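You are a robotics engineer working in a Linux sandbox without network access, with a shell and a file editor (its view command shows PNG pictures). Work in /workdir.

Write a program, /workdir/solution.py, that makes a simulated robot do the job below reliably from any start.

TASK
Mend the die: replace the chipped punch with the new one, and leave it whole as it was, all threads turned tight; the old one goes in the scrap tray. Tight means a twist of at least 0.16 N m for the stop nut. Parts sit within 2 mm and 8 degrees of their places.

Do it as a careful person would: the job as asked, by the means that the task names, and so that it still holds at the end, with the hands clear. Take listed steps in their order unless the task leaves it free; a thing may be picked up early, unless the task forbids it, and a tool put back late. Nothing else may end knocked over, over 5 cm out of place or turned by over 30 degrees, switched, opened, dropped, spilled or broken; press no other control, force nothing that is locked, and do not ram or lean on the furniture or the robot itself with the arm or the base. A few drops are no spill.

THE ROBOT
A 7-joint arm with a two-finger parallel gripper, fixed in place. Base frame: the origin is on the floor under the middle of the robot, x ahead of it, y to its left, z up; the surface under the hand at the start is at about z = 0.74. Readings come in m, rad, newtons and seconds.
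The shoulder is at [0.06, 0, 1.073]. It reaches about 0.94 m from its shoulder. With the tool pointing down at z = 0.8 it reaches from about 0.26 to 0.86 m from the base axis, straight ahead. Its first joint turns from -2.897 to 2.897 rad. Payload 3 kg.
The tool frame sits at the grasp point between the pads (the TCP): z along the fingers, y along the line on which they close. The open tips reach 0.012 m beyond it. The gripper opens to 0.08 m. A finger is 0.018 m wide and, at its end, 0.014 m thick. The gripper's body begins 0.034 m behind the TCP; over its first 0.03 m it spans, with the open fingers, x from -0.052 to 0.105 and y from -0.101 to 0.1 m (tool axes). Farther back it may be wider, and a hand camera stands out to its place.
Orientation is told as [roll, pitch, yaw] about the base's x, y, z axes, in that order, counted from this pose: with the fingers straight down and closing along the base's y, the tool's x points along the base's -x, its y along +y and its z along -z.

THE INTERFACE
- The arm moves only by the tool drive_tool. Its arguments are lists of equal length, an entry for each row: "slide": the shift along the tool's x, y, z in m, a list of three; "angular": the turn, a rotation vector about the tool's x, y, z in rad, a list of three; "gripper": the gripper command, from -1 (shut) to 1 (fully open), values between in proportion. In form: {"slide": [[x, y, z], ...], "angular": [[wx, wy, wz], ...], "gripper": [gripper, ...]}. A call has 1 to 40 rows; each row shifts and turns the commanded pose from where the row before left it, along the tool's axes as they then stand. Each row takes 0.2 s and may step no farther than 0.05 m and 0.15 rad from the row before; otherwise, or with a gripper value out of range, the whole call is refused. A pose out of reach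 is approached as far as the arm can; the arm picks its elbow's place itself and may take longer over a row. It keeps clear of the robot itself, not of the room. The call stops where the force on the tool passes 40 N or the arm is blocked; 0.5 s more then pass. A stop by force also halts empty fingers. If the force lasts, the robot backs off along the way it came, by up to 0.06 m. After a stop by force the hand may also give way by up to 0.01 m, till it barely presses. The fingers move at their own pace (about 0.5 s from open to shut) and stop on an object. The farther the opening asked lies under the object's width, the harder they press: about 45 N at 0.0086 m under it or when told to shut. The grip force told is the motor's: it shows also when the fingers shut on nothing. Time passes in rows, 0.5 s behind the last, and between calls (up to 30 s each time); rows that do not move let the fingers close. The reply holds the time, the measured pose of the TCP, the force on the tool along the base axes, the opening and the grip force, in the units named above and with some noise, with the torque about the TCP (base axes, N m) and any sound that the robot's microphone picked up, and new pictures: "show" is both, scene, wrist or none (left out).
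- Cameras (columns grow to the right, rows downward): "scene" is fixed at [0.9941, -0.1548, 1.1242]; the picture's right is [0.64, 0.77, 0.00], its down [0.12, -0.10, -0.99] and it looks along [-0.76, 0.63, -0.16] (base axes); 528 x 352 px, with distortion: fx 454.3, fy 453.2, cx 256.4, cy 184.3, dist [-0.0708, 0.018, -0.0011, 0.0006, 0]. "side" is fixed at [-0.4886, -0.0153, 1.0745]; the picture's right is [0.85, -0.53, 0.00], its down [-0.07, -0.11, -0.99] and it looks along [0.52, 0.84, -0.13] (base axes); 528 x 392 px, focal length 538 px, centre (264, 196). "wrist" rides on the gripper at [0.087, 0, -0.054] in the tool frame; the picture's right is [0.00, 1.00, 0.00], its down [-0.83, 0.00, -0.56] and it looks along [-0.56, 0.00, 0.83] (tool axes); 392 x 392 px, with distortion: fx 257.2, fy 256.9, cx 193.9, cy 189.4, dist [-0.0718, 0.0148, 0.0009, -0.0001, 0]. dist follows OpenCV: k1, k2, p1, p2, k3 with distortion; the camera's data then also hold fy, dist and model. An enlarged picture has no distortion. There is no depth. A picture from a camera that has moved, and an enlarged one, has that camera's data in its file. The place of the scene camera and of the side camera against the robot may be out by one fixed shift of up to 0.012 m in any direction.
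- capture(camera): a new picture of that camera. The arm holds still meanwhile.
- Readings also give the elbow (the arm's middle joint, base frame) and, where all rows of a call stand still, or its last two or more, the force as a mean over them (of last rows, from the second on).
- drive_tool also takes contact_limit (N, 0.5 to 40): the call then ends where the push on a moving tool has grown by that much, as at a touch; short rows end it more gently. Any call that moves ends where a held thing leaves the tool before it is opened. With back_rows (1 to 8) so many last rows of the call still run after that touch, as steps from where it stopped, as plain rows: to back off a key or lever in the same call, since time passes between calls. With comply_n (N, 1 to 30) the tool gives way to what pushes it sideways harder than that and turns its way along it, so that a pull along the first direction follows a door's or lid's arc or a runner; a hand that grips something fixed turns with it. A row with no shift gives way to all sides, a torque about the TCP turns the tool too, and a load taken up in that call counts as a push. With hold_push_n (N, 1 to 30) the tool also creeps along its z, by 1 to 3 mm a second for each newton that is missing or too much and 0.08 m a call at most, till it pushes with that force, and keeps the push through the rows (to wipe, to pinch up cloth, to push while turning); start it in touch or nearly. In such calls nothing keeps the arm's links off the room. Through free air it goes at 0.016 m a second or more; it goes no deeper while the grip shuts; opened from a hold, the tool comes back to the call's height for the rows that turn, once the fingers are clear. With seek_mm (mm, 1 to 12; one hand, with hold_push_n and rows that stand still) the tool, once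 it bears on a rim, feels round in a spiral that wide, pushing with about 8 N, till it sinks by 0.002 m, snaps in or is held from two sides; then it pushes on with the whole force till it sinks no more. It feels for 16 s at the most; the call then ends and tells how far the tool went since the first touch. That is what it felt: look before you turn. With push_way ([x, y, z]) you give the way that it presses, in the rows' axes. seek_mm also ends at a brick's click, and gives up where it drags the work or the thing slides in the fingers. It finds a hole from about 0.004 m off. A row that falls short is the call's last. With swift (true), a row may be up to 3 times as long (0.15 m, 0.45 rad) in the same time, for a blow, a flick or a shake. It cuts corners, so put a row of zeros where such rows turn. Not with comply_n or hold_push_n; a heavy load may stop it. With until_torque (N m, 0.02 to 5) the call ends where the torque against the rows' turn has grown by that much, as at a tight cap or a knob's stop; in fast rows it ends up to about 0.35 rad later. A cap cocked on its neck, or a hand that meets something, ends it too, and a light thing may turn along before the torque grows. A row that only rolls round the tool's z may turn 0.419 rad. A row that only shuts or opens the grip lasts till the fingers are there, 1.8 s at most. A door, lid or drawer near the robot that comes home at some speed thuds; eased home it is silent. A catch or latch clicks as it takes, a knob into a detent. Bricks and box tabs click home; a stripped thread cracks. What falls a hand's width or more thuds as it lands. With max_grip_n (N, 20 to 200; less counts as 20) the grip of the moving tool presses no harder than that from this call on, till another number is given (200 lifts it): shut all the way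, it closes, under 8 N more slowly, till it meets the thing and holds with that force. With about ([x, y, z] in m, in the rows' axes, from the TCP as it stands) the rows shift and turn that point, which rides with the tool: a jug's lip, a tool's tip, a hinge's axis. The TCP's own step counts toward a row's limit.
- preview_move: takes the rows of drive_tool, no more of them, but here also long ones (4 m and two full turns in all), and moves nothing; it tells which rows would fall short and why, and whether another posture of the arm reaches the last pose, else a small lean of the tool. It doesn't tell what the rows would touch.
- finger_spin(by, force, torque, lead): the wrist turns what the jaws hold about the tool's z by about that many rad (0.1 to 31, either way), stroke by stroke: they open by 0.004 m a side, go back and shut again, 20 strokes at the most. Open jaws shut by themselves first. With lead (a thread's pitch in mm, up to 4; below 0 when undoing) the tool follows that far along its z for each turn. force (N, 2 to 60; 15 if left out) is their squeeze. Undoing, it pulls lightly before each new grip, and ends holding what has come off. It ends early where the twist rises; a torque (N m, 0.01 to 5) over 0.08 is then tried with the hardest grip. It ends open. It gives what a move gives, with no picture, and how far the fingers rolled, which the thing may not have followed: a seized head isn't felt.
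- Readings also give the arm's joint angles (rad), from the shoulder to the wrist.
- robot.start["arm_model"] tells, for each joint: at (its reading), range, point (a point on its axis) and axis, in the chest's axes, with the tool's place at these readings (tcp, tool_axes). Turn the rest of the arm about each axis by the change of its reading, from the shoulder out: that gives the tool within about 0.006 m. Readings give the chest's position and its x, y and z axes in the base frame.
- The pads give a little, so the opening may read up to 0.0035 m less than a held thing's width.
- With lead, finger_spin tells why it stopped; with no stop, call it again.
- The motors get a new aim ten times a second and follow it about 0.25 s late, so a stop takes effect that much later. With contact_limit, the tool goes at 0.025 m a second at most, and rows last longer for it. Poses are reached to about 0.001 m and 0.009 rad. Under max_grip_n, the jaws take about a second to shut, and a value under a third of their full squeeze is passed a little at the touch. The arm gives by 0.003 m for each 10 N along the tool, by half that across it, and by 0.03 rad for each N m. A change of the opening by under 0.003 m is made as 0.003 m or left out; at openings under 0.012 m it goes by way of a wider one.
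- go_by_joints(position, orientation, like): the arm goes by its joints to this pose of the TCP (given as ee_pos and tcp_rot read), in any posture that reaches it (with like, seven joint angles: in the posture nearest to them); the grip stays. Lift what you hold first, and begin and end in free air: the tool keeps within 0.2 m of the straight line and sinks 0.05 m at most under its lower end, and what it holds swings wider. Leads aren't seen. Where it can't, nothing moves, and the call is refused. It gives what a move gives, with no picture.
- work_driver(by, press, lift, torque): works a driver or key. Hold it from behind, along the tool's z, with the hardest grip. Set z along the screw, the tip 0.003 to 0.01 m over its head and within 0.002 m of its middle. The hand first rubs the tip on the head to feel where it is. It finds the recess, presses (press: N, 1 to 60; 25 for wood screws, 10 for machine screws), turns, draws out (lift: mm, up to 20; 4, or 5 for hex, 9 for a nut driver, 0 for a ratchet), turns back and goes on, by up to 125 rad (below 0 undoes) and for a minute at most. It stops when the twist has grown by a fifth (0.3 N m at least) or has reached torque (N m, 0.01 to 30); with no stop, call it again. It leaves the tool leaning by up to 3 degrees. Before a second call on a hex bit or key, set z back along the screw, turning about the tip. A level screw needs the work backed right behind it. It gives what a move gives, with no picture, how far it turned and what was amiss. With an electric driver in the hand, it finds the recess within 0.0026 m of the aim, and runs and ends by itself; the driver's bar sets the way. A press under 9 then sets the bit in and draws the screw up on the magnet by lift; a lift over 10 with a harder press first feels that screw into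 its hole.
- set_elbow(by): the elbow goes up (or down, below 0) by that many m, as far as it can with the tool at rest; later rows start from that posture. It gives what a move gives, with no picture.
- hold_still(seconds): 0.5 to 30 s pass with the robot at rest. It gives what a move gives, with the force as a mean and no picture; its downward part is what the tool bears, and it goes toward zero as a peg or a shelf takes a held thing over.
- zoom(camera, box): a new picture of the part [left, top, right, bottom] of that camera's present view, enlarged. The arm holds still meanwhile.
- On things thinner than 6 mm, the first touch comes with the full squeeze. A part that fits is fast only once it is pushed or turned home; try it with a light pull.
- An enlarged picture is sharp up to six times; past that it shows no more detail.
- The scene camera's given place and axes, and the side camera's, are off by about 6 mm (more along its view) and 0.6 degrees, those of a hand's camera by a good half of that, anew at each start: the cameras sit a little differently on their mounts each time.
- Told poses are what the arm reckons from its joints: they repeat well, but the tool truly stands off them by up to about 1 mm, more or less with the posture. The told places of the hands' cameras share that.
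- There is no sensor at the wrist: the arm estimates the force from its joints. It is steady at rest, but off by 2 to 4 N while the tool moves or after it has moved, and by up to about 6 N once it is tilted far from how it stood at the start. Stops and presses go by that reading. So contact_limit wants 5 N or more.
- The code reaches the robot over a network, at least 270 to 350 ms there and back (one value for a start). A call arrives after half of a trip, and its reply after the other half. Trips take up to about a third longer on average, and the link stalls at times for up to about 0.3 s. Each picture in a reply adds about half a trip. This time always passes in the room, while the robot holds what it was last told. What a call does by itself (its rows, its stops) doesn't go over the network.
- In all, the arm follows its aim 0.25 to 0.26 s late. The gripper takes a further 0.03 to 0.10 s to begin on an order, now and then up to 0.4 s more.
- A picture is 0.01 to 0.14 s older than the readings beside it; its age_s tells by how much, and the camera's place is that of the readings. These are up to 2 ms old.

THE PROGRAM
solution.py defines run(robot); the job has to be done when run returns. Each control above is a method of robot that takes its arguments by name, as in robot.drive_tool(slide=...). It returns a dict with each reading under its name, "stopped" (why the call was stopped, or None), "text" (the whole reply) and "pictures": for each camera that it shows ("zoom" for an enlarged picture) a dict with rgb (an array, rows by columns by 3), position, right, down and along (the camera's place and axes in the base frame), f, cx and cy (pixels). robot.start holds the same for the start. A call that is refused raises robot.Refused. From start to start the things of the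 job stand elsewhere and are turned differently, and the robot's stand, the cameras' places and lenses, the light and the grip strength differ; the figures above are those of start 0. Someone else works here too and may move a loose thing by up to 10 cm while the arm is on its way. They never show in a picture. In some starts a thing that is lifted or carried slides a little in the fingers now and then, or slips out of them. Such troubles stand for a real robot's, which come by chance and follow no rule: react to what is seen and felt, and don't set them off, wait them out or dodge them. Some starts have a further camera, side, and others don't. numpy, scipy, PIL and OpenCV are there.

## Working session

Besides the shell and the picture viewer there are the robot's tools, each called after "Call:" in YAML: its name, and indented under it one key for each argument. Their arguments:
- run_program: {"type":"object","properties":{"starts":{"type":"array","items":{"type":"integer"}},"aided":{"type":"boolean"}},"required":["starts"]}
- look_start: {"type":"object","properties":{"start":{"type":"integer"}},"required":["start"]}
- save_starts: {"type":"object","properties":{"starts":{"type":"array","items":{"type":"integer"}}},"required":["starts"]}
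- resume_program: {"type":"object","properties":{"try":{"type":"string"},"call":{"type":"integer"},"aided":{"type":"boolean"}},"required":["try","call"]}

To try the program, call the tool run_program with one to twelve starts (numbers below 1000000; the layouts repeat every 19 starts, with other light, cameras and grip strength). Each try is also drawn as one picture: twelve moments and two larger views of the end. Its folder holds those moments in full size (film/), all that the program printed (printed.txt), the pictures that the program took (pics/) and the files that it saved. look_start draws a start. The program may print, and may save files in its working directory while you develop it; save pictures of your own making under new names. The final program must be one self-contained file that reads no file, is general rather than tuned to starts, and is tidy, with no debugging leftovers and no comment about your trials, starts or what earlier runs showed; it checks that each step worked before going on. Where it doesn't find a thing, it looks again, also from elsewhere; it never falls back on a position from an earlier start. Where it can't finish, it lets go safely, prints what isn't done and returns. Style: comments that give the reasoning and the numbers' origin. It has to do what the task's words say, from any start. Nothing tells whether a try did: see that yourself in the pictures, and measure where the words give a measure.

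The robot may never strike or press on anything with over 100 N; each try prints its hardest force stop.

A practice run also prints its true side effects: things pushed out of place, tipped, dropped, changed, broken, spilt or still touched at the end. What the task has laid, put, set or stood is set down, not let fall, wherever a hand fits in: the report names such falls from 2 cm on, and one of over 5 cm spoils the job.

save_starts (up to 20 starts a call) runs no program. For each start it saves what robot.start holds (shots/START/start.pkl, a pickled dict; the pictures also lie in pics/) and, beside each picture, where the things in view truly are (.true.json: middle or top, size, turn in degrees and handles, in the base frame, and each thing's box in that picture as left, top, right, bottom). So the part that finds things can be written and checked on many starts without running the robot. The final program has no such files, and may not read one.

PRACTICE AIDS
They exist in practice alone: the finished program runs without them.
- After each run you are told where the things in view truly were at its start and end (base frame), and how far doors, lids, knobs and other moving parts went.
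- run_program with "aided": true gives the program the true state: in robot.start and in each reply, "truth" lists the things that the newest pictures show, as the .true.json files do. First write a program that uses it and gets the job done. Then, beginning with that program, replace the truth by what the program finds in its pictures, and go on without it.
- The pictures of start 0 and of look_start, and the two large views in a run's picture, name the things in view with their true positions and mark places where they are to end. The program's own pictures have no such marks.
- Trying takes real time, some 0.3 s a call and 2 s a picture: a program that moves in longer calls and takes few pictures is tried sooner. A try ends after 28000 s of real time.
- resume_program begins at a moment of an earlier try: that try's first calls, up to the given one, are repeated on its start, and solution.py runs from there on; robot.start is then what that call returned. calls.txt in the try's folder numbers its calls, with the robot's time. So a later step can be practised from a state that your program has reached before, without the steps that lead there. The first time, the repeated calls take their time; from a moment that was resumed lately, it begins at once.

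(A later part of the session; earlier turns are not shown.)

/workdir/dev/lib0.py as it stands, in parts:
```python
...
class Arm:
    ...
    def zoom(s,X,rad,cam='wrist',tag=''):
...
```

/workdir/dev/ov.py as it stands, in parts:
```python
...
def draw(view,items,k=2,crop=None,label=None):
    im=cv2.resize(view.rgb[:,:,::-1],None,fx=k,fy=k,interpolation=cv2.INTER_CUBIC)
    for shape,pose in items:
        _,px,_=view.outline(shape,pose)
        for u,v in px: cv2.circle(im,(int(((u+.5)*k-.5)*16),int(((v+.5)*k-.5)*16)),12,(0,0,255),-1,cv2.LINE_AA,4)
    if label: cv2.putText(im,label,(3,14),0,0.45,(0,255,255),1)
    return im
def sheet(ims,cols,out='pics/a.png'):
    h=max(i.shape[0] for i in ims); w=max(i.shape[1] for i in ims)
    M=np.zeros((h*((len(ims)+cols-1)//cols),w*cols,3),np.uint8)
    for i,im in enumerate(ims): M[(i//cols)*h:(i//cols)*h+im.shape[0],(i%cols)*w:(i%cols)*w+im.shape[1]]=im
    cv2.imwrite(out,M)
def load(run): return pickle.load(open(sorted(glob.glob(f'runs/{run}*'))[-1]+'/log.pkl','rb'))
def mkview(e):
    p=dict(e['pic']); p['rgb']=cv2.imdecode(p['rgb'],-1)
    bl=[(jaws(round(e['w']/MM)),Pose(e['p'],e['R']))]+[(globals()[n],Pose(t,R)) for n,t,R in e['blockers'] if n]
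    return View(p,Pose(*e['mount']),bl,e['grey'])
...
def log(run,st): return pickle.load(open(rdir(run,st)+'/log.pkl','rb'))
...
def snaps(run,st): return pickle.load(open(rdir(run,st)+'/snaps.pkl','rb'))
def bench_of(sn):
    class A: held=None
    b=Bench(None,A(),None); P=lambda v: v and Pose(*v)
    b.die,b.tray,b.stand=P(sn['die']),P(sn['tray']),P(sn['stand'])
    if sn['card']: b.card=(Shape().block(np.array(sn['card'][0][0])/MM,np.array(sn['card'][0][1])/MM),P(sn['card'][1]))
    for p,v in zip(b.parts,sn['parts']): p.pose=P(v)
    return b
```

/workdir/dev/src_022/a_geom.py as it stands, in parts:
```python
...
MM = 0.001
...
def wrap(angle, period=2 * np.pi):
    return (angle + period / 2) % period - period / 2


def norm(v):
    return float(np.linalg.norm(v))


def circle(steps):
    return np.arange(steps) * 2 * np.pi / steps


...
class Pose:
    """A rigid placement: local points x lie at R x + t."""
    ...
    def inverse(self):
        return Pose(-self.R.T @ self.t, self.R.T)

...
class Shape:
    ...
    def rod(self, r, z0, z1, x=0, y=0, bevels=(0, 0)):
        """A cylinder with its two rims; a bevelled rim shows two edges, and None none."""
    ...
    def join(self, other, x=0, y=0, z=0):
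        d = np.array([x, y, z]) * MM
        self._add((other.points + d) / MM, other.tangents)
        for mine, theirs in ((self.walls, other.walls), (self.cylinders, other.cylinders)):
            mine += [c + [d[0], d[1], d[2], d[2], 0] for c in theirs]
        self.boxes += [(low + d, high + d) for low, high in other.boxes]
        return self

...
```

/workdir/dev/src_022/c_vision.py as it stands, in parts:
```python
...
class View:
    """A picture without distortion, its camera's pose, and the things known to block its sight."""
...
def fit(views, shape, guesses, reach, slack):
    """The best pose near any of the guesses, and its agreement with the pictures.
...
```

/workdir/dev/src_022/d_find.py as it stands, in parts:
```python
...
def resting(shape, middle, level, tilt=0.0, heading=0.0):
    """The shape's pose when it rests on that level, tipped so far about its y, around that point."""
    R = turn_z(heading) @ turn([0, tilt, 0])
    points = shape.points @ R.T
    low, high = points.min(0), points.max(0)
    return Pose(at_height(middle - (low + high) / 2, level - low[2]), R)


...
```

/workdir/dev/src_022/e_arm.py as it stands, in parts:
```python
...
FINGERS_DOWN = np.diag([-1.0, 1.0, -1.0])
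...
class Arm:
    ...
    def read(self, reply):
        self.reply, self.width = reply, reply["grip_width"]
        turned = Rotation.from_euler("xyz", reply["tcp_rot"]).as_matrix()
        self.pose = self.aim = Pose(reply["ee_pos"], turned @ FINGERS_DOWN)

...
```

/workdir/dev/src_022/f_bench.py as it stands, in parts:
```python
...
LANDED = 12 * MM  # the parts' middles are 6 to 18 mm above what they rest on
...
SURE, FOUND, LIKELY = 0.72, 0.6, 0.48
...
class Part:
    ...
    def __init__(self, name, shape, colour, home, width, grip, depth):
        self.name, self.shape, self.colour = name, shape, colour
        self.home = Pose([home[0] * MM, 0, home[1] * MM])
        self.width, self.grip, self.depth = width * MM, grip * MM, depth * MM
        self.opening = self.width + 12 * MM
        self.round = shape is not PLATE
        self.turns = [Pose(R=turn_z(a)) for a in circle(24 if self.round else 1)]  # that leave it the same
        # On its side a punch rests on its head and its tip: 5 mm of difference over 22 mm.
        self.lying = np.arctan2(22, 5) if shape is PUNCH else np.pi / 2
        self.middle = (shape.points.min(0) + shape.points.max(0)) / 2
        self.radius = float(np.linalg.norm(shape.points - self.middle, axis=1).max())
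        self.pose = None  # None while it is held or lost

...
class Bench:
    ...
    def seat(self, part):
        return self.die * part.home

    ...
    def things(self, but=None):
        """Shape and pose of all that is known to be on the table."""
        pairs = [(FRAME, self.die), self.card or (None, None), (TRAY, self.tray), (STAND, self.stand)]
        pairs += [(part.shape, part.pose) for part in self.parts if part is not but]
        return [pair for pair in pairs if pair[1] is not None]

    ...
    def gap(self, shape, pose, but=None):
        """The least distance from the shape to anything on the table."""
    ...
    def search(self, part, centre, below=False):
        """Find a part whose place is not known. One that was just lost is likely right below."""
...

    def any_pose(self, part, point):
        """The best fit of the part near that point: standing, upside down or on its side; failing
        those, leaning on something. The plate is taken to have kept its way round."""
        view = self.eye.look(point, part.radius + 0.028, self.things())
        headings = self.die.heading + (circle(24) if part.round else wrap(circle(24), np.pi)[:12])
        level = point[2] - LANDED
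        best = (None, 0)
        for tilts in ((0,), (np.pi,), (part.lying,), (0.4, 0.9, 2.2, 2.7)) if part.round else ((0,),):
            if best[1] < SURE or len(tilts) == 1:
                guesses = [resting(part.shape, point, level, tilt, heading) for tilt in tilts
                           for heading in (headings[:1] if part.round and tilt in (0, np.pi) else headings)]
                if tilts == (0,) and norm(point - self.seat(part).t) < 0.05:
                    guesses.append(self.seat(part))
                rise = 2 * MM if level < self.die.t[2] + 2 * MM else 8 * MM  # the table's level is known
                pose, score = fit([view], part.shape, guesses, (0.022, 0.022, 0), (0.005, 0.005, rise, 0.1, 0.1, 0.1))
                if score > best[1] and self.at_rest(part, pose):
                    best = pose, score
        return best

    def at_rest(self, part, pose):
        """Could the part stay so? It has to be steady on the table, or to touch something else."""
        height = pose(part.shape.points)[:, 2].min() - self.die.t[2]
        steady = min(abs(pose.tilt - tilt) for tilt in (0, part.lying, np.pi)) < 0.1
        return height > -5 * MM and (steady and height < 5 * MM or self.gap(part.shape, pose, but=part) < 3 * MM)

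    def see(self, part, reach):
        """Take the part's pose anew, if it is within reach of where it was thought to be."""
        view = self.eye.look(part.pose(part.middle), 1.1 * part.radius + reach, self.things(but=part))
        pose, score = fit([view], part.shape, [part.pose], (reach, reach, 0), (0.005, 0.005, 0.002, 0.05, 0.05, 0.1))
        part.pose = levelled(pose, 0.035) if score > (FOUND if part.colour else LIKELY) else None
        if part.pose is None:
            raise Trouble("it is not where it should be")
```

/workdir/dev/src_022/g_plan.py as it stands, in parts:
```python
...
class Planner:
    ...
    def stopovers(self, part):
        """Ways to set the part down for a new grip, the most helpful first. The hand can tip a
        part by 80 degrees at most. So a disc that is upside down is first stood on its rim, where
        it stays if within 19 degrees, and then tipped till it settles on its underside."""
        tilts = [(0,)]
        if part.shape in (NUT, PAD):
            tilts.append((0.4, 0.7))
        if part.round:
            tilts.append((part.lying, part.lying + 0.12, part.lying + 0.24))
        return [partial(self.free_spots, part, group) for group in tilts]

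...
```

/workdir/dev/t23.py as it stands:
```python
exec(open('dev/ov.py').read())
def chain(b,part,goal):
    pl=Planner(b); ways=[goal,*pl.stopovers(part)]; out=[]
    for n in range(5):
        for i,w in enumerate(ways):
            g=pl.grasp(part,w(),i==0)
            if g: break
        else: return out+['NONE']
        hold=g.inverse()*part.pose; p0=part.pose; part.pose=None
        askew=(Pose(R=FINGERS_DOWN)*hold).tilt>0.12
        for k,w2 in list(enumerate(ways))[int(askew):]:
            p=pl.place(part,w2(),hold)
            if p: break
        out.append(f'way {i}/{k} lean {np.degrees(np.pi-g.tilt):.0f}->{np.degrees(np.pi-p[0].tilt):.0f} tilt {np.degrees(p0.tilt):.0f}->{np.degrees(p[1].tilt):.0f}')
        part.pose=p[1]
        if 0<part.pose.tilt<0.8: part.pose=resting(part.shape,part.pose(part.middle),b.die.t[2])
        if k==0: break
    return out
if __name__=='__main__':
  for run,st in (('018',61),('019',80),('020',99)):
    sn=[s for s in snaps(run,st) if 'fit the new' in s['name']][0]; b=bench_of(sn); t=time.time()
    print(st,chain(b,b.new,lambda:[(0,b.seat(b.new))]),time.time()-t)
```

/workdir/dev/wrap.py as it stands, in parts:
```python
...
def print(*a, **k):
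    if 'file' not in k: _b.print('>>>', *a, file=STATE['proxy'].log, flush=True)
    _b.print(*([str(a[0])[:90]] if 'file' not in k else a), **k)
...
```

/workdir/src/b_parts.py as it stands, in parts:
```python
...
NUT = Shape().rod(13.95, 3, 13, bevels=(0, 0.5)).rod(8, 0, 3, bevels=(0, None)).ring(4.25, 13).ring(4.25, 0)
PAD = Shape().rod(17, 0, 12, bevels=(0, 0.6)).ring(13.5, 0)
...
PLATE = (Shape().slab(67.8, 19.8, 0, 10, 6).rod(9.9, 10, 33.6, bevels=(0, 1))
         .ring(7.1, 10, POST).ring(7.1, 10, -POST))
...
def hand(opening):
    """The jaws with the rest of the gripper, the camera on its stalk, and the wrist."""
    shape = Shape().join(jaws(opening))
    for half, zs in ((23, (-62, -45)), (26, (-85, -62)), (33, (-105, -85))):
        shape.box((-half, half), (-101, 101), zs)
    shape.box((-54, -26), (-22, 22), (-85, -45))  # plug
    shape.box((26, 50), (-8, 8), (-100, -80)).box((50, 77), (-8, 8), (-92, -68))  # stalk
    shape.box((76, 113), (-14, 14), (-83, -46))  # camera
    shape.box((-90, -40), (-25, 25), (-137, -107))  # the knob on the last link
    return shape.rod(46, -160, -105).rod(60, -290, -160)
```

```bash
cd /workdir && cat > dev/t25.py <<'EOF'
exec(open('dev/ov.py').read())
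import re
for st in (1,12,4):
    sn=snaps('022',st)[-1]; b=bench_of(sn); k=0; seen=set()
    print(st,[p.pose and np.round(b.die.inverse()(p.pose.t)/MM) for p in b.parts])
    for l in open(f'runs/022_start{st}/trace.txt'):
        if re.search('blocked|force on the tool passed|passed',l) and 'drive_tool' in l:
            m=re.search(r't [\d.]+ (\[.*?\]) (\[.*?\])',l); tool=Pose(eval(m[1]),Rotation.from_euler('xyz',eval(m[2])).as_matrix()@FINGERS_DOWN)
            key=tuple(np.round(tool.t/0.02)); 
            if key in seen: continue
            seen.add(key)
            print(' call',l.split()[0],'lean',np.degrees(np.pi-tool.tilt).round(),'xz',tool.R[2,0].round(2),'tcp in die',np.round(b.die.inverse()(tool.t)/MM), 'axis in die',np.round(b.die.R.T@tool.R[:,2],2))
            names={id(v):k for k,v in globals().items() if isinstance(v,Shape)}
            for o,w in b.things():
                if len(o.points) and norm(w.t-b.die.t)<0.12:
                    q=(tool.inverse()*w)(o.points); r=np.hypot(q[:,0],q[:,1])
                    print('    ',names.get(id(o)),[np.round(q[m][r[m].argmin()]/MM).astype(int).tolist() for z in np.arange(-0.06,-0.3,-0.03) for m in [(q[:,2]<z)&(q[:,2]>z-0.03)] if m.any()])
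EOF
python dev/t25.py; ls runs/022_start1 runs/022_start1/film
```

```text
1 [array([  -0., -110.,    1.]), array([ -70., -110.,    1.]), array([ 140., -110.,    0.]), array([ 1.,  0., 78.]), array([334.,  21.,   4.]), array([-0.,  0., 46.])]
 call 392 lean 52.0 xz 0.79 tcp in die [  -1. -161.   58.] axis in die [ 0.02 -0.79 -0.61]
     FRAME [[-107, -1, -71], [-78, -1, -118], [-61, 45, -150], [-54, 44, -161]]
     NUT []
     PAD [[-63, -3, -135], [-75, 11, -150]]
     PUNCH [[-102, -4, -115], [-72, -3, -134], [-85, 4, -150]]
12 [array([  -0., -110.,    0.]), array([ -70., -110.,    0.]), array([ 140., -170.,   -0.]), array([-1.,  0., 78.]), array([337.,  16.,   4.]), array([-0.,  0., 46.])]
 call 396 lean 42.0 xz 0.67 tcp in die [   1. -167.   30.] axis in die [-0.   -0.67 -0.74]
     FRAME [[-103, 0, -76], [-90, -1, -120], [-83, -1, -127], [-66, -48, -172]]
     NUT []
     PAD [[-71, 2, -145], [-76, -10, -150]]
     o [[-108, 1, -120], [-80, 1, -142], [-88, -10, -151]]
4 [array([  -1., -110.,   -0.]), array([ -70., -110.,    0.]), array([ 140., -110.,    0.]), array([-0.,  0., 78.]), array([334.,  20.,   4.]), array([ 0.,  0., 46.])]
 call 535 lean 54.0 xz 0.81 tcp in die [  -5. -162.   64.] axis in die [ 0.01 -0.81 -0.59]
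     FRAME [[-110, -2, -70], [-81, 0, -117], [-64, 39, -148], [-55, 41, -158]]
     NUT []
     PAD [[-65, -6, -133], [-78, 8, -150]]
     o [[-104, -8, -114], [-74, -6, -132], [-87, -4, -150]]
 call 552 lean 54.0 xz 0.81 tcp in die [  -3. -168.   73.] axis in die [ 0.02 -0.81 -0.59]
     FRAME [[-121, -3, -70], [-92, -2, -116], [-75, 40, -148], [-66, 42, -157]]
     NUT []
     PAD [[-76, -5, -132], [-89, 8, -151]]
     o [[-116, -7, -114], [-85, -6, -131], [-99, -4, -150]]
 call 590 lean 48.0 xz 0.74 tcp in die [  -3. -159.   43.] axis in die [ 0.   -0.74 -0.67]
     FRAME [[-100, -1, -70], [-76, -2, -119], [-78, 62, -121], [-54, 45, -162]]
     NUT []
     PAD [[-62, -3, -137], [-74, 13, -150]]
     o [[-99, -4, -115], [-70, -4, -135], [-85, 3, -151]]
 call 614 lean 54.0 xz 0.8 tcp in die [  -2. -159.   64.] axis in die [ 0.01 -0.8  -0.59]
     FRAME [[-109, 0, -68], [-80, -2, -114], [-63, 43, -146], [-55, 44, -156]]
     NUT []
     PAD [[-64, -3, -131], [-79, 10, -151]]
     o [[-104, -4, -112], [-73, -4, -130]]
runs/022_start1:
calls.txt
film
film.png
log.pkl
pics
printed.txt
snaps.pkl
solution.py
state.pkl
trace.txt

runs/022_start1/film:
00_0s.png
01_22s.png
02_40s.png
03_70s.png
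04_95s.png
05_290s.png
06_400s.png
07_567s.png
08_725s.png
09_894s.png
10_1050s.png
11_1244s.png
```

```bash
cd /workdir && sed -n '388,396p' runs/022_start1/calls.txt | cut -c1-250; grep -nE "^39[0-3] " runs/022_start1/trace.txt | cut -c1-330; grep -E "^(39[4-7]) " runs/022_start12/trace.txt | cut -c1-330; ls runs/022_start1/pics | head -5; ls runs/022_start12/pics | head -5
```

```text
388 1101.0 s zoom
389 1101.7 s preview_move
390 1104.9 s drive_tool
391 1105.2 s zoom
392 1107.9 s drive_tool
393 1110.4 s drive_tool
394 1112.2 s drive_tool
395 1112.6 s zoom
396 1113.3 s preview_move
518:390 drive_tool _flip/put/travel/go {} t 1104.9 [0.4981, 0.2109, 0.9257] [-0.009, 0.906, 0.007] F [2.9, -0.4, -1.0] M [0.07, 0.58, -0.01] w 0.027 36.3 None {}
519:391 zoom _flip/put/check_spot/survey 
520:392 drive_tool carry_out/_flip/put/go {} t 1107.9 [0.498, 0.2111, 0.7983] [-0.016, 0.913, 0.002] F [2.3, 0.9, -2.4] M [-0.06, 0.51, 0.4] w 0.027 36.2 stopped in row 8: the arm was blocked (hand on something outside); the commanded pose is now the measured one {'the wrist leant on something, up to 24 N': '', 'stopped in row 8
522:393 drive_tool _flip/withdraw/rise/go {} t 1110.4 [0.4984, 0.2109, 0.8285] [-0.018, 0.913, 0.0] F [2.3, -0.7, -2.5] M [-0.06, 0.5, 0.01] w 0.0268 36.5 None {'the wrist leant on something, up to 15 N': ''}
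394 zoom carry_out/_flip/put/see_hold 
395 drive_tool carry_out/_flip/put/go {} t 1133.7 [0.5365, -0.3807, 0.7903] [0.01, 0.742, -0.771] F [0.5, 0.6, 0.4] M [-0.09, 0.03, 0.05] w 0.0266 35.7 None {}
396 drive_tool carry_out/_flip/put/lower {'contact_limit': 6} t 1139.3 [0.5316, -0.3772, 0.7697] [0.007, 0.736, -0.782] F [-0.1, 0.4, -0.7] M [-0.2, 0.18, 0.24] w 0.0266 34.9 stopped in row 20: the arm was blocked (hand on something outside); the commanded pose is now the measured one {'the wrist leant on something, up to 42 N':
397 drive_tool _flip/withdraw/rise/go {} t 1141.8 [0.5316, -0.3772, 0.7994] [0.007, 0.738, -0.782] F [0.2, -0.1, -0.8] M [0.03, -0.09, 0.05] w 0.0266 34.9 None {'hardest press of base, trunk or arm so far': '41 N'}
000_scene.json
000_scene.png
000_side.json
000_side.png
000_wrist.json
000_scene.json
000_scene.png
000_side.json
000_side.png
000_wrist.json
```

View /workdir/runs/022_start1/film/11_1244s.png

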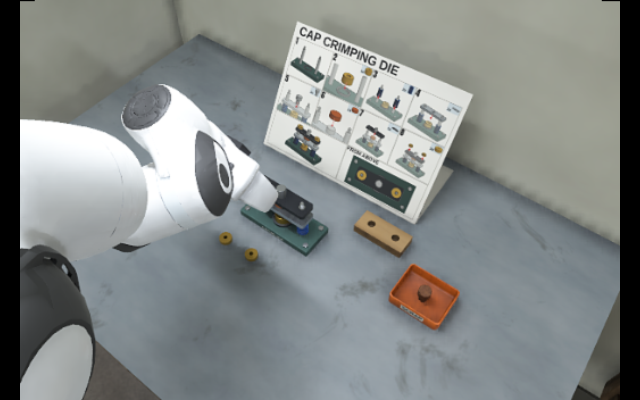

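```bash
cd /workdir && cat > solution.py <<'EOF'
import numpy as np, cv2, pickle
def run(robot):
    s = robot.start
    print(s['ee_pos'], s['tcp_rot'], s['joint angles'], s['elbow'])
    out = {}
    for cam in ('scene', 'side', 'wrist'):
        try:
            p = robot.capture(camera=cam)['pictures'][cam]
        except robot.Refused as e:
            print(cam, e); continue
        out[cam] = p
        if cam != 'wrist':
            R = np.column_stack([p['right'], p['down'], p['along']]); q = R.T @ (np.array([0.63, 0.21, 0.9]) - p['position'])
            c = np.array([p['cx'], p['cy']]) + p['f'] * q[:2] / q[2]; h = 0.2 * p['f'] / q[2]
            H, W = p['rgb'].shape[:2]
            box = [int(max(c[0]-h,0)), int(max(c[1]-h,0)), int(min(c[0]+h,W)), int(min(c[1]+h,H))]
            out[cam+'z'] = robot.zoom(camera=cam, box=box)['pictures']['zoom']
    pickle.dump((out, {k: v for k, v in s.items() if k != 'pictures'}), open('x.pkl', 'wb'))
EOF
```

```text
(no output)
```

Call:
resume_program:
  try: "022_start1"
  call: 392

```text
start 1: the program ran to its end; ended at 1111 s after 5 calls; force stops 0; side effects: die nut0 is still touched; die top is still touched; picture: runs/023_start1/film.png
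truly, at the start (base frame, m): die ring middle [0.659, 0.21, 0.769], turned -90.0 degrees; die spring middle [0.659, 0.262, 0.778], turned -90.0 degrees; die spring middle [0.659, 0.158, 0.778], turned -90.0 degrees; punch plate middle [0.66, 0.21, 0.803], turned -90.0 degrees; punch middle [0.752, 0.316, 0.758], turned 132.0 degrees; backing pad middle [0.66, 0.21, 0.824], turned -90.0 degrees; shank plate middle [0.66, 0.21, 0.847], turned -90.0 degrees; stop nut middle [0.659, 0.262, 0.847], turned -90.0 degrees; stop nut middle [0.66, 0.158, 0.847], turned -90.0 degrees; chipped punch middle [0.66, 0.21, 0.804], turned -90.0 degrees; die scrap top [0.679, -0.125, 0.744], turned -90.0 degrees
truly, at the end (base frame, m): die ring middle [0.659, 0.21, 0.769], turned -90.0 degrees; die spring middle [0.66, 0.262, 0.778], turned -90.0 degrees; die spring middle [0.66, 0.158, 0.778], turned -90.0 degrees; punch plate middle [0.66, 0.21, 0.803], turned -90.0 degrees; punch middle [0.659, 0.21, 0.804], turned 162.0 degrees; backing pad middle [0.659, 0.209, 0.824], turned -129.0 degrees; shank plate middle [0.66, 0.21, 0.847], turned -90.0 degrees; stop nut middle [0.488, 0.211, 0.793], turned -92.0 degrees; stop nut middle [0.549, 0.28, 0.747], turned 86.0 degrees; chipped punch middle [0.679, -0.125, 0.762], turned -116.0 degrees; die scrap top [0.68, -0.125, 0.744], turned -90.0 degrees; punch stand middle [0.76, 0.02, 0.751], turned -90.0 degrees; scrap tray middle [0.68, -0.125, 0.755], turned -90.0 degrees; die leaflet middle [0.915, 0.192, 0.873], turned -88.0 degrees
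[0.4981, 0.211, 0.7985] [-0.016, 0.913, 0.001] [0.651, 0.817, -0.358, 1.679, 0.456, 1.63, 0.059] [0.3029, 0.148, 1.233]
```

```bash
cd /workdir && sed -i 's/sn=snaps(.022.,st)\[-1\]; b=bench_of(sn); k=0; seen=set()/sn=snaps("022",st)[-1]; b=bench_of(sn); k=0; seen=set(); b.plate.pose=b.seat(b.plate); b.nuts[0].pose=None/' dev/t25.py && python dev/t25.py | grep -vE "PAD|PUNCH|FRAME" | cut -c1-200; ls runs/023_start1 runs/023_start1/pics
```

```text
1 [None, array([ -70., -110.,    1.]), array([ 0.,  0., 90.]), array([ 1.,  0., 78.]), array([334.,  21.,   4.]), array([-0.,  0., 46.])]
 call 392 lean 52.0 xz 0.79 tcp in die [  -1. -161.   58.] axis in die [ 0.02 -0.79 -0.61]
     PLATE [[-53, -1, -138], [-41, -3, -161]]
12 [None, array([ -70., -110.,    0.]), array([ 0.,  0., 90.]), array([-1.,  0., 78.]), array([337.,  16.,   4.]), array([-0.,  0., 46.])]
 call 396 lean 42.0 xz 0.67 tcp in die [   1. -167.   30.] axis in die [-0.   -0.67 -0.74]
     PLATE [[-69, -1, -144], [-54, 1, -174], [-59, -7, -181]]
     o [[-108, 1, -120], [-80, 1, -142], [-88, -10, -151]]
4 [None, array([ -70., -110.,    0.]), array([ 0.,  0., 90.]), array([-0.,  0., 78.]), array([334.,  20.,   4.]), array([ 0.,  0., 46.])]
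 call 535 lean 54.0 xz 0.81 tcp in die [  -5. -162.   64.] axis in die [ 0.01 -0.81 -0.59]
     PLATE [[-55, 0, -136], [-42, -7, -158]]
     o [[-104, -8, -114], [-74, -6, -132], [-87, -4, -150]]
 call 552 lean 54.0 xz 0.81 tcp in die [  -3. -168.   73.] axis in die [ 0.02 -0.81 -0.59]
     PLATE [[-66, -2, -135], [-53, -6, -158]]
     o [[-116, -7, -114], [-85, -6, -131], [-99, -4, -150]]
 call 590 lean 48.0 xz 0.74 tcp in die [  -3. -159.   43.] axis in die [ 0.   -0.74 -0.67]
     PLATE [[-52, -1, -141], [-42, -3, -165]]
     o [[-99, -4, -115], [-70, -4, -135], [-85, 3, -151]]
 call 614 lean 54.0 xz 0.8 tcp in die [  -2. -159.   64.] axis in die [ 0.01 -0.8  -0.59]
     PLATE [[-54, -1, -133], [-42, -3, -156]]
     o [[-104, -4, -112], [-73, -4, -130]]
runs/023_start1:
calls.txt
film
film.png
pics
printed.txt
solution.py
x.pkl

runs/023_start1/pics:
432_scene.json
432_scene.png
433_zoom.json
433_zoom.png
434_side.json
434_side.png
435_zoom.json
435_zoom.png
436_wrist.json
436_wrist.png
```

```bash
cd /workdir && python - <<'EOF'
p='src/b_parts.py'; s=open(p).read()
old=s[s.index("    shape.box((-90, -40)"):]
new='''    return shape.rod(46, -160, -105).rod(56, -290, -160)  # the arm's last two links
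'''
s=s.replace(old,new); open(p,'w').write(s)
exec(open('dev/ov.py').read())
out,st=pickle.load(open('runs/023_start1/x.pkl','rb'))
tool=Pose(st['ee_pos'],Rotation.from_euler('xyz',st['tcp_rot']).as_matrix()@FINGERS_DOWN)
ims=[]
for k in ('scenez','sidez'):
    v=View(out[k]); ims.append(draw(v,[(hand(27),tool)],1.5))
sheet(ims,2)
EOF
```

```text
(no output)
```

View /workdir/pics/a.png

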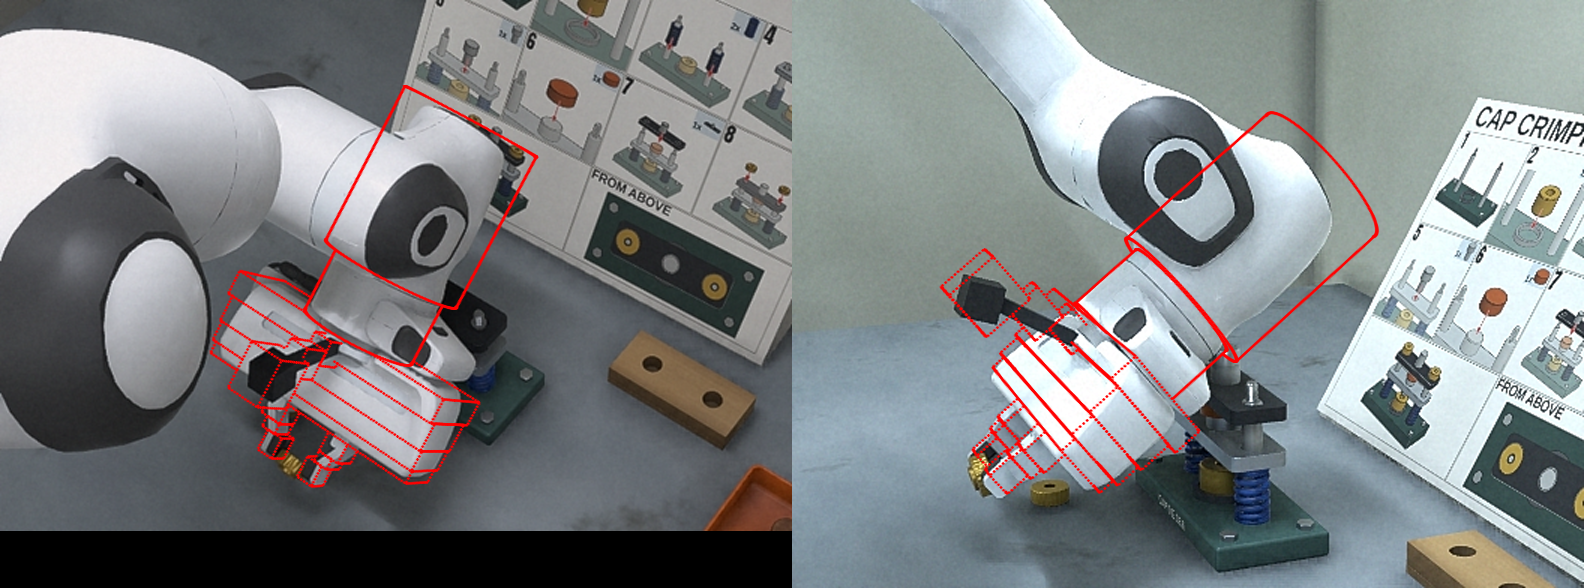

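```bash
cd /workdir && python - <<'EOF'
p='src/b_parts.py'; s=open(p).read()
old=s[s.index("    return shape.rod(46"):]
new='''    shape.box((-28, 28), (-92, -40), (-137, -105))  # the knob on the last link
    return shape.rod(46, -160, -105).rod(53, -280, -160)  # the arm's last two links
'''
s=s.replace(old,new); open(p,'w').write(s)
EOF
python dev/t24.py | head -6;  OMP_NUM_THREADS=1 python dev/t23.py; OMP_NUM_THREADS=1 timeout 500 python dev/t22.py | grep -v "way 0/0 lean 0->0 tilt 0->0 | way 0/0 lean 0->0 tilt 0->0"
```

```text
8.0 table 10.3000163934025 things 8.65232561942316 x-axis z 0.15
9.0 table 10.415283479860648 things 30.12651431441848 x-axis z 0.15
49.0 table 4.401851802630641 things 3.405634842185347 x-axis z 0.75
28.0 table 20.517673828170935 things 43.278188617817534 x-axis z -0.47
0.0 table 25.08883606069978 things 42.77605101089199 x-axis z 0.0
0.0 table 91.82186010535843 things 12.576764807114085 x-axis z 0.0
61 ['way 2/2 lean 9->9 tilt 77->77', 'way 1/1 lean 45->32 tilt 77->0', 'way 0/0 lean 0->0 tilt 0->0'] 2.8441379070281982
80 ['way 2/2 lean 13->13 tilt 77->77', 'way 1/1 lean 45->32 tilt 77->0', 'way 0/0 lean 0->0 tilt 0->0'] 3.031391143798828
99 ['way 2/2 lean 8->9 tilt 76->77', 'way 1/1 lean 45->32 tilt 77->0', 'way 0/0 lean 0->0 tilt 0->0'] 2.952024221420288
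61(4): way 0/0 lean 0->0 tilt 0->0 | way 2/2 lean 9->9 tilt 77->77 3s
69(12): way 0/0 lean 0->9 tilt 0->9 | way 0/0 lean 0->0 tilt 0->0 0s
112(17): way 0/0 lean 0->0 tilt 0->0 | NONE 5s
76(0): way 0/0 lean 0->9 tilt 0->9 | way 0/0 lean 0->0 tilt 0->0 0s
80(4): way 0/0 lean 0->0 tilt 0->0 | way 2/2 lean 13->13 tilt 77->77 3s
83(7): way 0/0 lean 0->0 tilt 0->0 | way 1/0 lean 16->16 tilt 0->0 1s
92(16): way 0/0 lean 0->0 tilt 0->0 | way 1/0 lean 8->8 tilt 0->0 1s
93(17):  0s
95(0):  0s
102(7): way 0/0 lean 0->0 tilt 0->0 | way 1/0 lean 16->16 tilt 0->0 1s
111(16): way 0/0 lean 0->0 tilt 0->0 | way 1/0 lean 8->8 tilt 0->0 1s
112(17): way 0/0 lean 0->0 tilt 0->0 | way 1/0 lean 12->12 tilt 0->0 1s
131(17): way 0/0 lean 0->0 tilt 0->0 | way 1/0 lean 12->12 tilt 0->0 1s
83(7): way 0/0 lean 0->0 tilt 0->0 | way 1/0 lean 16->16 tilt 0->0 1s
93(17): way 0/0 lean 0->0 tilt 0->0 | way 1/0 lean 12->12 tilt 0->0 1s
95(0): way 0/0 lean 0->9 tilt 0->9 | way 0/0 lean 0->0 tilt 0->0 0s
99(4): way 0/0 lean 0->0 tilt 0->0 | way 2/2 lean 8->9 tilt 76->77 3s
```

```bash
cd /workdir && cat runs/0{18,19,20,21,22}_start*/trace.txt | grep -oE "stopped in row [0-9]+: [^;{]*" | sed -E 's/row [0-9]+//; s/[0-9]+ N/X N/' | sort | uniq -c; python - <<'EOF'
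p='/workdir/src/f_bench.py'; s=open(p).read()
old=s[s.index("    def any_pose"):s.index("    def see(self")]
new='''    def any_pose(self, part, point):
        """The best fit of the part near that point: standing, upside down or on its side; failing
        those, leaning on something. The plate is taken to have kept its way round."""
        view = self.eye.look(point, part.radius + 0.028, self.things())
        headings = self.die.heading + (circle(24) if part.round else wrap(circle(24), np.pi)[:12])
        level, fits = point[2] - LANDED, [(0, None, 0)]
        rise = 2 * MM if level < self.die.t[2] + 2 * MM else 8 * MM  # the table's level is known
        for tilts in ((0,), (np.pi,), (part.lying,), (0.4, 0.9, 2.2, 2.7)) if part.round else ((0,),):
            if len(tilts) > 1 and max(score for _, _, score in fits) > SURE:
                break
            guesses = [resting(part.shape, point, level, tilt, heading) for tilt in tilts
                       for heading in (headings[:1] if part.round and tilt in (0, np.pi) else headings)]
            if tilts == (0,) and norm(point - self.seat(part).t) < 0.05:
                guesses.append(self.seat(part))
            pose, score = fit([view], part.shape, guesses, (0.022, 0.022, 0), (0.005, 0.005, rise, 0.1, 0.1, 0.1))
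            if self.at_rest(part, pose):
                # A disc upside down shows an upright one's edges and one ring more, so it wins a
                # near tie. Such a nut also passes for an upright one that is sunk by its boss.
                sunk = max(0, -self.height(part, pose)) / MM
                fits.append((score + 0.08 * (part.disc and pose.tilt > 3) - 0.04 * sunk, pose, score))
        return max(fits, key=lambda entry: entry[0])[1:]

    def height(self, part, pose):
        """Of the part's lowest point, above the table."""
        return pose(part.shape.points)[:, 2].min() - self.die.t[2]

    def at_rest(self, part, pose):
        """Could the part stay so? It has to be steady on the table, or to touch something else."""
        height = self.height(part, pose)
        steady = height < 5 * MM and min(abs(pose.tilt - tilt) for tilt in (0, part.lying, np.pi)) < 0.1
        return height > -5 * MM and (steady or self.gap(part.shape, pose, but=part) < 3 * MM)

'''
s=s.replace(old,new)
s=s.replace("        self.round = shape is not PLATE\n","        self.round, self.disc = shape is not PLATE, shape in (NUT, PAD)\n")
open(p,'w').write(s)
p='/workdir/src/g_plan.py'; s=open(p).read()
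s=s.replace("        if part.shape in (NUT, PAD):","        if part.disc:")
open(p,'w').write(s)
EOF
cat > dev/t26.py <<'EOF'
exec(open('dev/ov.py').read())
import re
def one(d):
    run,st=re.search(r'(\d+)_start(\d+)',d).groups(); S=snaps(run,st); out=[]
    for e in [e for e in log(run,st) if e['tag']=='any_pose' and e['fits'] and e['fits'][0][0] in ('NUT','PAD') and max(f[3] for f in e['fits'])>0.55]:
        b=bench_of([s for s in S if s['n']<=e['n']][-1]); part=b.pad if e['fits'][0][0]=='PAD' else b.nuts[0]
        bl=[(globals()[n],Pose(t,R)) for n,t,R in e['blockers'] if n]
        b.things=lambda but=None: bl
        class E:
            def look(s,*a): return mkview(e)
        b.eye=E(); p,s=b.any_pose(part,e['point'])
        out.append(f"{e['n']} {e['fits'][0][0]} {s:.2f} "+(f"h{b.height(part,p)/MM:.1f} t{np.degrees(p.tilt):.0f}" if p else '')+' ('+' '.join(f'{f[3]:.2f}' for f in e['fits'])+')')
    return f'{run} {st}: '+'\n     '.join(out)
from multiprocessing import Pool
with Pool(2) as p:
    for l in p.imap(one,sorted(glob.glob('runs/02[012]_start*'))):
        if len(l)>12: print(l,flush=True)
EOF
OMP_NUM_THREADS=1 timeout 550 python dev/t26.py
```

```text
      8 stopped in : it sank and bears again, or is held from two sides
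     44 stopped in : the arm was blocked (hand on something outside)
    418 stopped in : the force on the tool changed by as much as was asked
      4 stopped in : the force on the tool passed its limit at X N (the readings are from after the stop)
     16 stopped in : the held thing left the tool
020 83: 230 PAD 0.91 h1.0 t0 (0.91 0.70 0.50)
020 93: 343 NUT 0.83 h-0.6 t0 (0.83 0.67 0.43)
021 1: 77 NUT 0.83 h108.8 t1 (0.83 0.67 0.55)
     128 NUT 0.84 h109.0 t1 (0.84 0.66 0.66)
     204 PAD 0.93 h77.4 t1 (0.93 0.72 0.57)
021 10: 77 NUT 0.86 h108.3 t1 (0.86 0.67 0.48)
     126 NUT 0.86 h109.1 t1 (0.86 0.63 0.62)
     205 PAD 0.57 h79.8 t21 (0.46 0.40 0.40 0.57)
     213 PAD 0.49 h81.1 t14 (0.49 0.37 0.41 0.58)
     222 PAD 0.92 h0.3 t0 (0.92 0.68 0.41)
021 11: 80 NUT 0.85 h109.5 t1 (0.85 0.66 0.69)
     146 NUT 0.81 h108.9 t0 (0.81 0.65 0.48)
     223 PAD 0.92 h77.4 t0 (0.92 0.67 0.35)
021 14: 77 NUT 0.83 h108.9 t0 (0.83 0.65 0.45)
     143 NUT 0.82 h108.8 t0 (0.82 0.68 0.66)
     222 PAD 0.89 h77.7 t0 (0.89 0.70 0.42)
021 2: 77 NUT 0.84 h108.7 t0 (0.84 0.68 0.52)
     149 NUT 0.85 h108.5 t1 (0.85 0.66 0.59)
     226 PAD 0.69 h70.6 t7 (0.69 0.47 0.67 0.69)
     236 PAD 0.91 h68.1 t30 (0.71 0.57 0.64 0.91)
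```

```bash
cd /workdir && sed -i "s#runs/02\[012\]_start\*#runs/022_start*#" dev/t26.py && time OMP_NUM_THREADS=1 timeout 570 python dev/t26.py; uptime
```

```text
022 1: 218 PAD 0.93 h0.0 t0 (0.93 0.71 0.48)
     250 PAD 0.88 h-1.1 t177 (0.83 0.88 0.52)
     256 PAD 0.93 h-0.2 t180 (0.93 0.93 0.47)
     288 PAD 0.81 h-0.7 t90 (0.39 0.34 0.81)
     294 PAD 0.88 h-3.2 t88 (0.38 0.36 0.88)
     331 PAD 0.91 h0.0 t0 (0.91 0.70 0.52)
022 12: 227 PAD 0.93 h-0.2 t180 (0.91 0.93 0.49)
     233 PAD 0.93 h-0.2 t180 (0.92 0.93 0.46)
     265 PAD 0.88 h-0.8 t90 (0.39 0.36 0.88)
     271 PAD 0.87 h-0.6 t90 (0.31 0.28 0.87)
     367 NUT 0.76 h1.9 t90 (0.37 0.37 0.76)
     373 NUT 0.82 h-0.3 t90 (0.49 0.40 0.82)
     416 NUT 0.73 h-1.9 t179 (0.82 0.73 0.46)
022 4: 316 PAD 0.89 h-0.0 t180 (0.80 0.89 0.48)
     322 PAD 0.92 h0.2 t180 (0.92 0.92 0.47)
     360 PAD 0.54 h-0.4 t177 (0.65 0.54 0.53 0.74)
     366 PAD 0.51 h-1.6 t176 (0.65 0.51 0.49 0.71)
     404 PAD 0.81 h0.1 t90 (0.36 0.38 0.81)
     410 PAD 0.89 h-0.2 t90 (0.48 0.46 0.89)
     516 NUT 0.79 h-0.1 t0 (0.79 0.67 0.52)
022 9: 215 PAD 0.89 h-1.8 t177 (0.88 0.89 0.49)
     221 PAD 0.92 h-0.3 t180 (0.92 0.92 0.47)
     253 PAD 0.80 h-1.5 t93 (0.43 0.38 0.80)
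     259 PAD 0.88 h-3.4 t92 (0.41 0.41 0.88)
     296 PAD 0.94 h-0.0 t0 (0.94 0.70 0.40)
     370 NUT 0.74 h-0.4 t91 (0.39 0.37 0.74)
     376 NUT 0.75 h-0.6 t91 (0.44 0.44 0.75)
     408 NUT 0.73 h-2.1 t179 (0.80 0.73 0.41)
     440 NUT 0.72 h1.0 t90 (0.41 0.38 0.72 0.54)
     446 NUT 0.77 h0.5 t90 (0.37 0.39 0.77)
     478 NUT 0.71 h-1.2 t179 (0.79 0.71 0.40)
     510 NUT 0.71 h0.5 t90 (0.39 0.36 0.71 0.53)
     516 NUT 0.78 h0.1 t90 (0.39 0.38 0.78)
     548 NUT 0.72 h-1.0 t179 (0.79 0.72 0.40)
     580 NUT 0.73 h0.7 t90 (0.39 0.38 0.73)
     586 NUT 0.76 h0.1 t90 (0.40 0.42 0.76)
     618 NUT 0.73 h-0.9 t179 (0.80 0.73 0.42)
     650 NUT 0.72 h1.2 t90 (0.40 0.36 0.72 0.53)
     656 NUT 0.78 h0.2 t90 (0.39 0.44 0.78)
     688 NUT 0.73 h-1.9 t179 (0.79 0.73 0.41)
     720 NUT 0.73 h1.0 t90 (0.40 0.38 0.73)
     726 NUT 0.77 h0.7 t90 (0.39 0.41 0.77)
 21:53:37 up 11:11,  0 users,  load average: 1.18, 1.56, 1.10
real	3m44.567s
user	5m25.319s
sys	0m10.739s
```

```bash
cd /workdir && awk '$1>=340 && $1<=405 || /fit |>>>/' runs/022_start4/trace.txt | awk '/^340 /,/^404 /' | grep -E "fit |>>>|release" | cut -c1-170; cat > dev/t27.py <<'EOF'
exec(open('dev/ov.py').read())
ims=[]
for e in log('022',4):
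    if e['n'] in (360,366):
        v=mkview(e)
        for f in (e['fits'][1],e['fits'][3]): ims.append(draw(v,[(PAD,Pose(f[1],f[2]))],1))
sheet(ims,4)
EOF
python dev/t27.py
```

```text
   fit see_hold PAD 0.86 at [0.3739 0.4606 0.7862] moved [ 0.4 -0.3  0. ] tilt 76.1 turn [0.2 0.1 0. ]
345 drive_tool _flip/put/release/grip {'max_grip_n': 200} t 1068.4 [0.3885, 0.4608, 0.7644] [0.0, 0.967, 0.0] F [0.2, 0.1, 2.1] M [-0.05, -0.09, 0.13] w 0.046 0.0 None {}
   fit see PAD 0.24 at [0.3711 0.4586 0.7561] moved [-2.7 -1.8 -0.1] tilt 76.5 turn [-0.2 -0.9  0.2]
>>> backing pad: it is not where it should be
   fit any_pose PAD 0.49 at [0.365  0.4578 0.7407] moved [-23.9  -2.9   0.8] tilt 1.0 turn [ 1.  -0.1 -0. ]
   fit any_pose PAD 0.52 at [0.3651 0.4606 0.7504] moved [-23.8  -0.1  -1.5] tilt 177.1 turn [1.2 2.7 0. ]
   fit any_pose PAD 0.35 at [0.3679 0.4529 0.7567] moved [-21.  -13.8  -0.1] tilt 92.8 turn [ 0.5  2.8 -0. ]
   fit any_pose PAD 0.51 at [0.3699 0.4576 0.7511] moved [-19.   -5.3   4.7] tilt 47.0 turn [ 42.3  21.1 -61.6]
   fit any_pose PAD 0.65 at [0.3668 0.4587 0.7392] moved [-22.1  -2.   -0.6] tilt 8.4 turn [5.9 6.  0. ]
   fit any_pose PAD 0.54 at [0.368  0.4574 0.7522] moved [-20.9  -3.3   0.3] tilt 176.9 turn [2.5 1.9 0. ]
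   fit any_pose PAD 0.53 at [0.3632 0.4574 0.7552] moved [-25.7  -9.3  -1.6] tilt 85.0 turn [-73.4  -4.3   3.3]
   fit any_pose PAD 0.74 at [0.3667 0.4601 0.7477] moved [-22.2  -2.8   1.2] tilt 19.7 turn [ -0.8  -3.3 -14. ]
   fit any_pose PAD 0.65 at [0.3666 0.4602 0.7387] moved [-22.3  -0.5  -1.2] tilt 9.9 turn [ 8.5 -5.1 -0.1]
   fit any_pose PAD 0.51 at [0.367  0.4618 0.7511] moved [-21.9   1.1  -0.8] tilt 176.5 turn [ 2.2 -2.7 -0. ]
   fit any_pose PAD 0.49 at [0.3703 0.4635 0.7542] moved [-18.6  -3.1  -2.7] tilt 88.8 turn [64.8 -1.1 -0.6]
   fit any_pose PAD 0.71 at [0.3672 0.4586 0.7462] moved [-21.7  -4.4  -0.2] tilt 20.9 turn [  60.9    1.8 -152.6]
>>>   found [  -1. -243.   11.] tilt 176
>>> FLIPPED backing pad
--- step fit the backing pad
   fit see PAD 0.77 at [0.3604 0.4588 0.7524] moved [-6.6 -2.9  1.3] tilt 179.9 turn [-2.2  2.8  0. ]
>>> backing pad: it has shifted
   fit see PAD 0.83 at [0.3607 0.4591 0.7523] moved [ 0.3  0.3 -0.1] tilt 179.9 turn [ 0.1 -0.  -0. ]
   fit see_hold PAD 0.91 at [0.3595 0.459  0.7525] moved [-1.2 -0.1  0.2] tilt 179.8 turn [-0.2 -0.2  0. ]
   fit see_hold PAD 0.90 at [0.3597 0.4587 0.9213] moved [0.2 0.2 0. ] tilt 179.8 turn [0.  0.1 0. ]
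   fit see_hold PAD 0.89 at [0.3847 0.4599 0.7883] moved [-0.4 -0.1 -0.2] tilt 103.4 turn [ 0.2 -0.1 -0. ]
395 drive_tool seat/put/release/grip {'max_grip_n': 200} t 1247.4 [0.3879, 0.4604, 0.7641] [-0.002, 0.906, -0.009] F [0.3, -0.5, 1.1] M [-0.14, -0.15, 0.16] w 0.046 0.1 N
   fit see PAD 0.42 at [0.3933 0.4627 0.7588] moved [ 7.9  2.3 -0.1] tilt 104.6 turn [-0.8  1.2  0.2]
>>> backing pad: it is not where it should be
```

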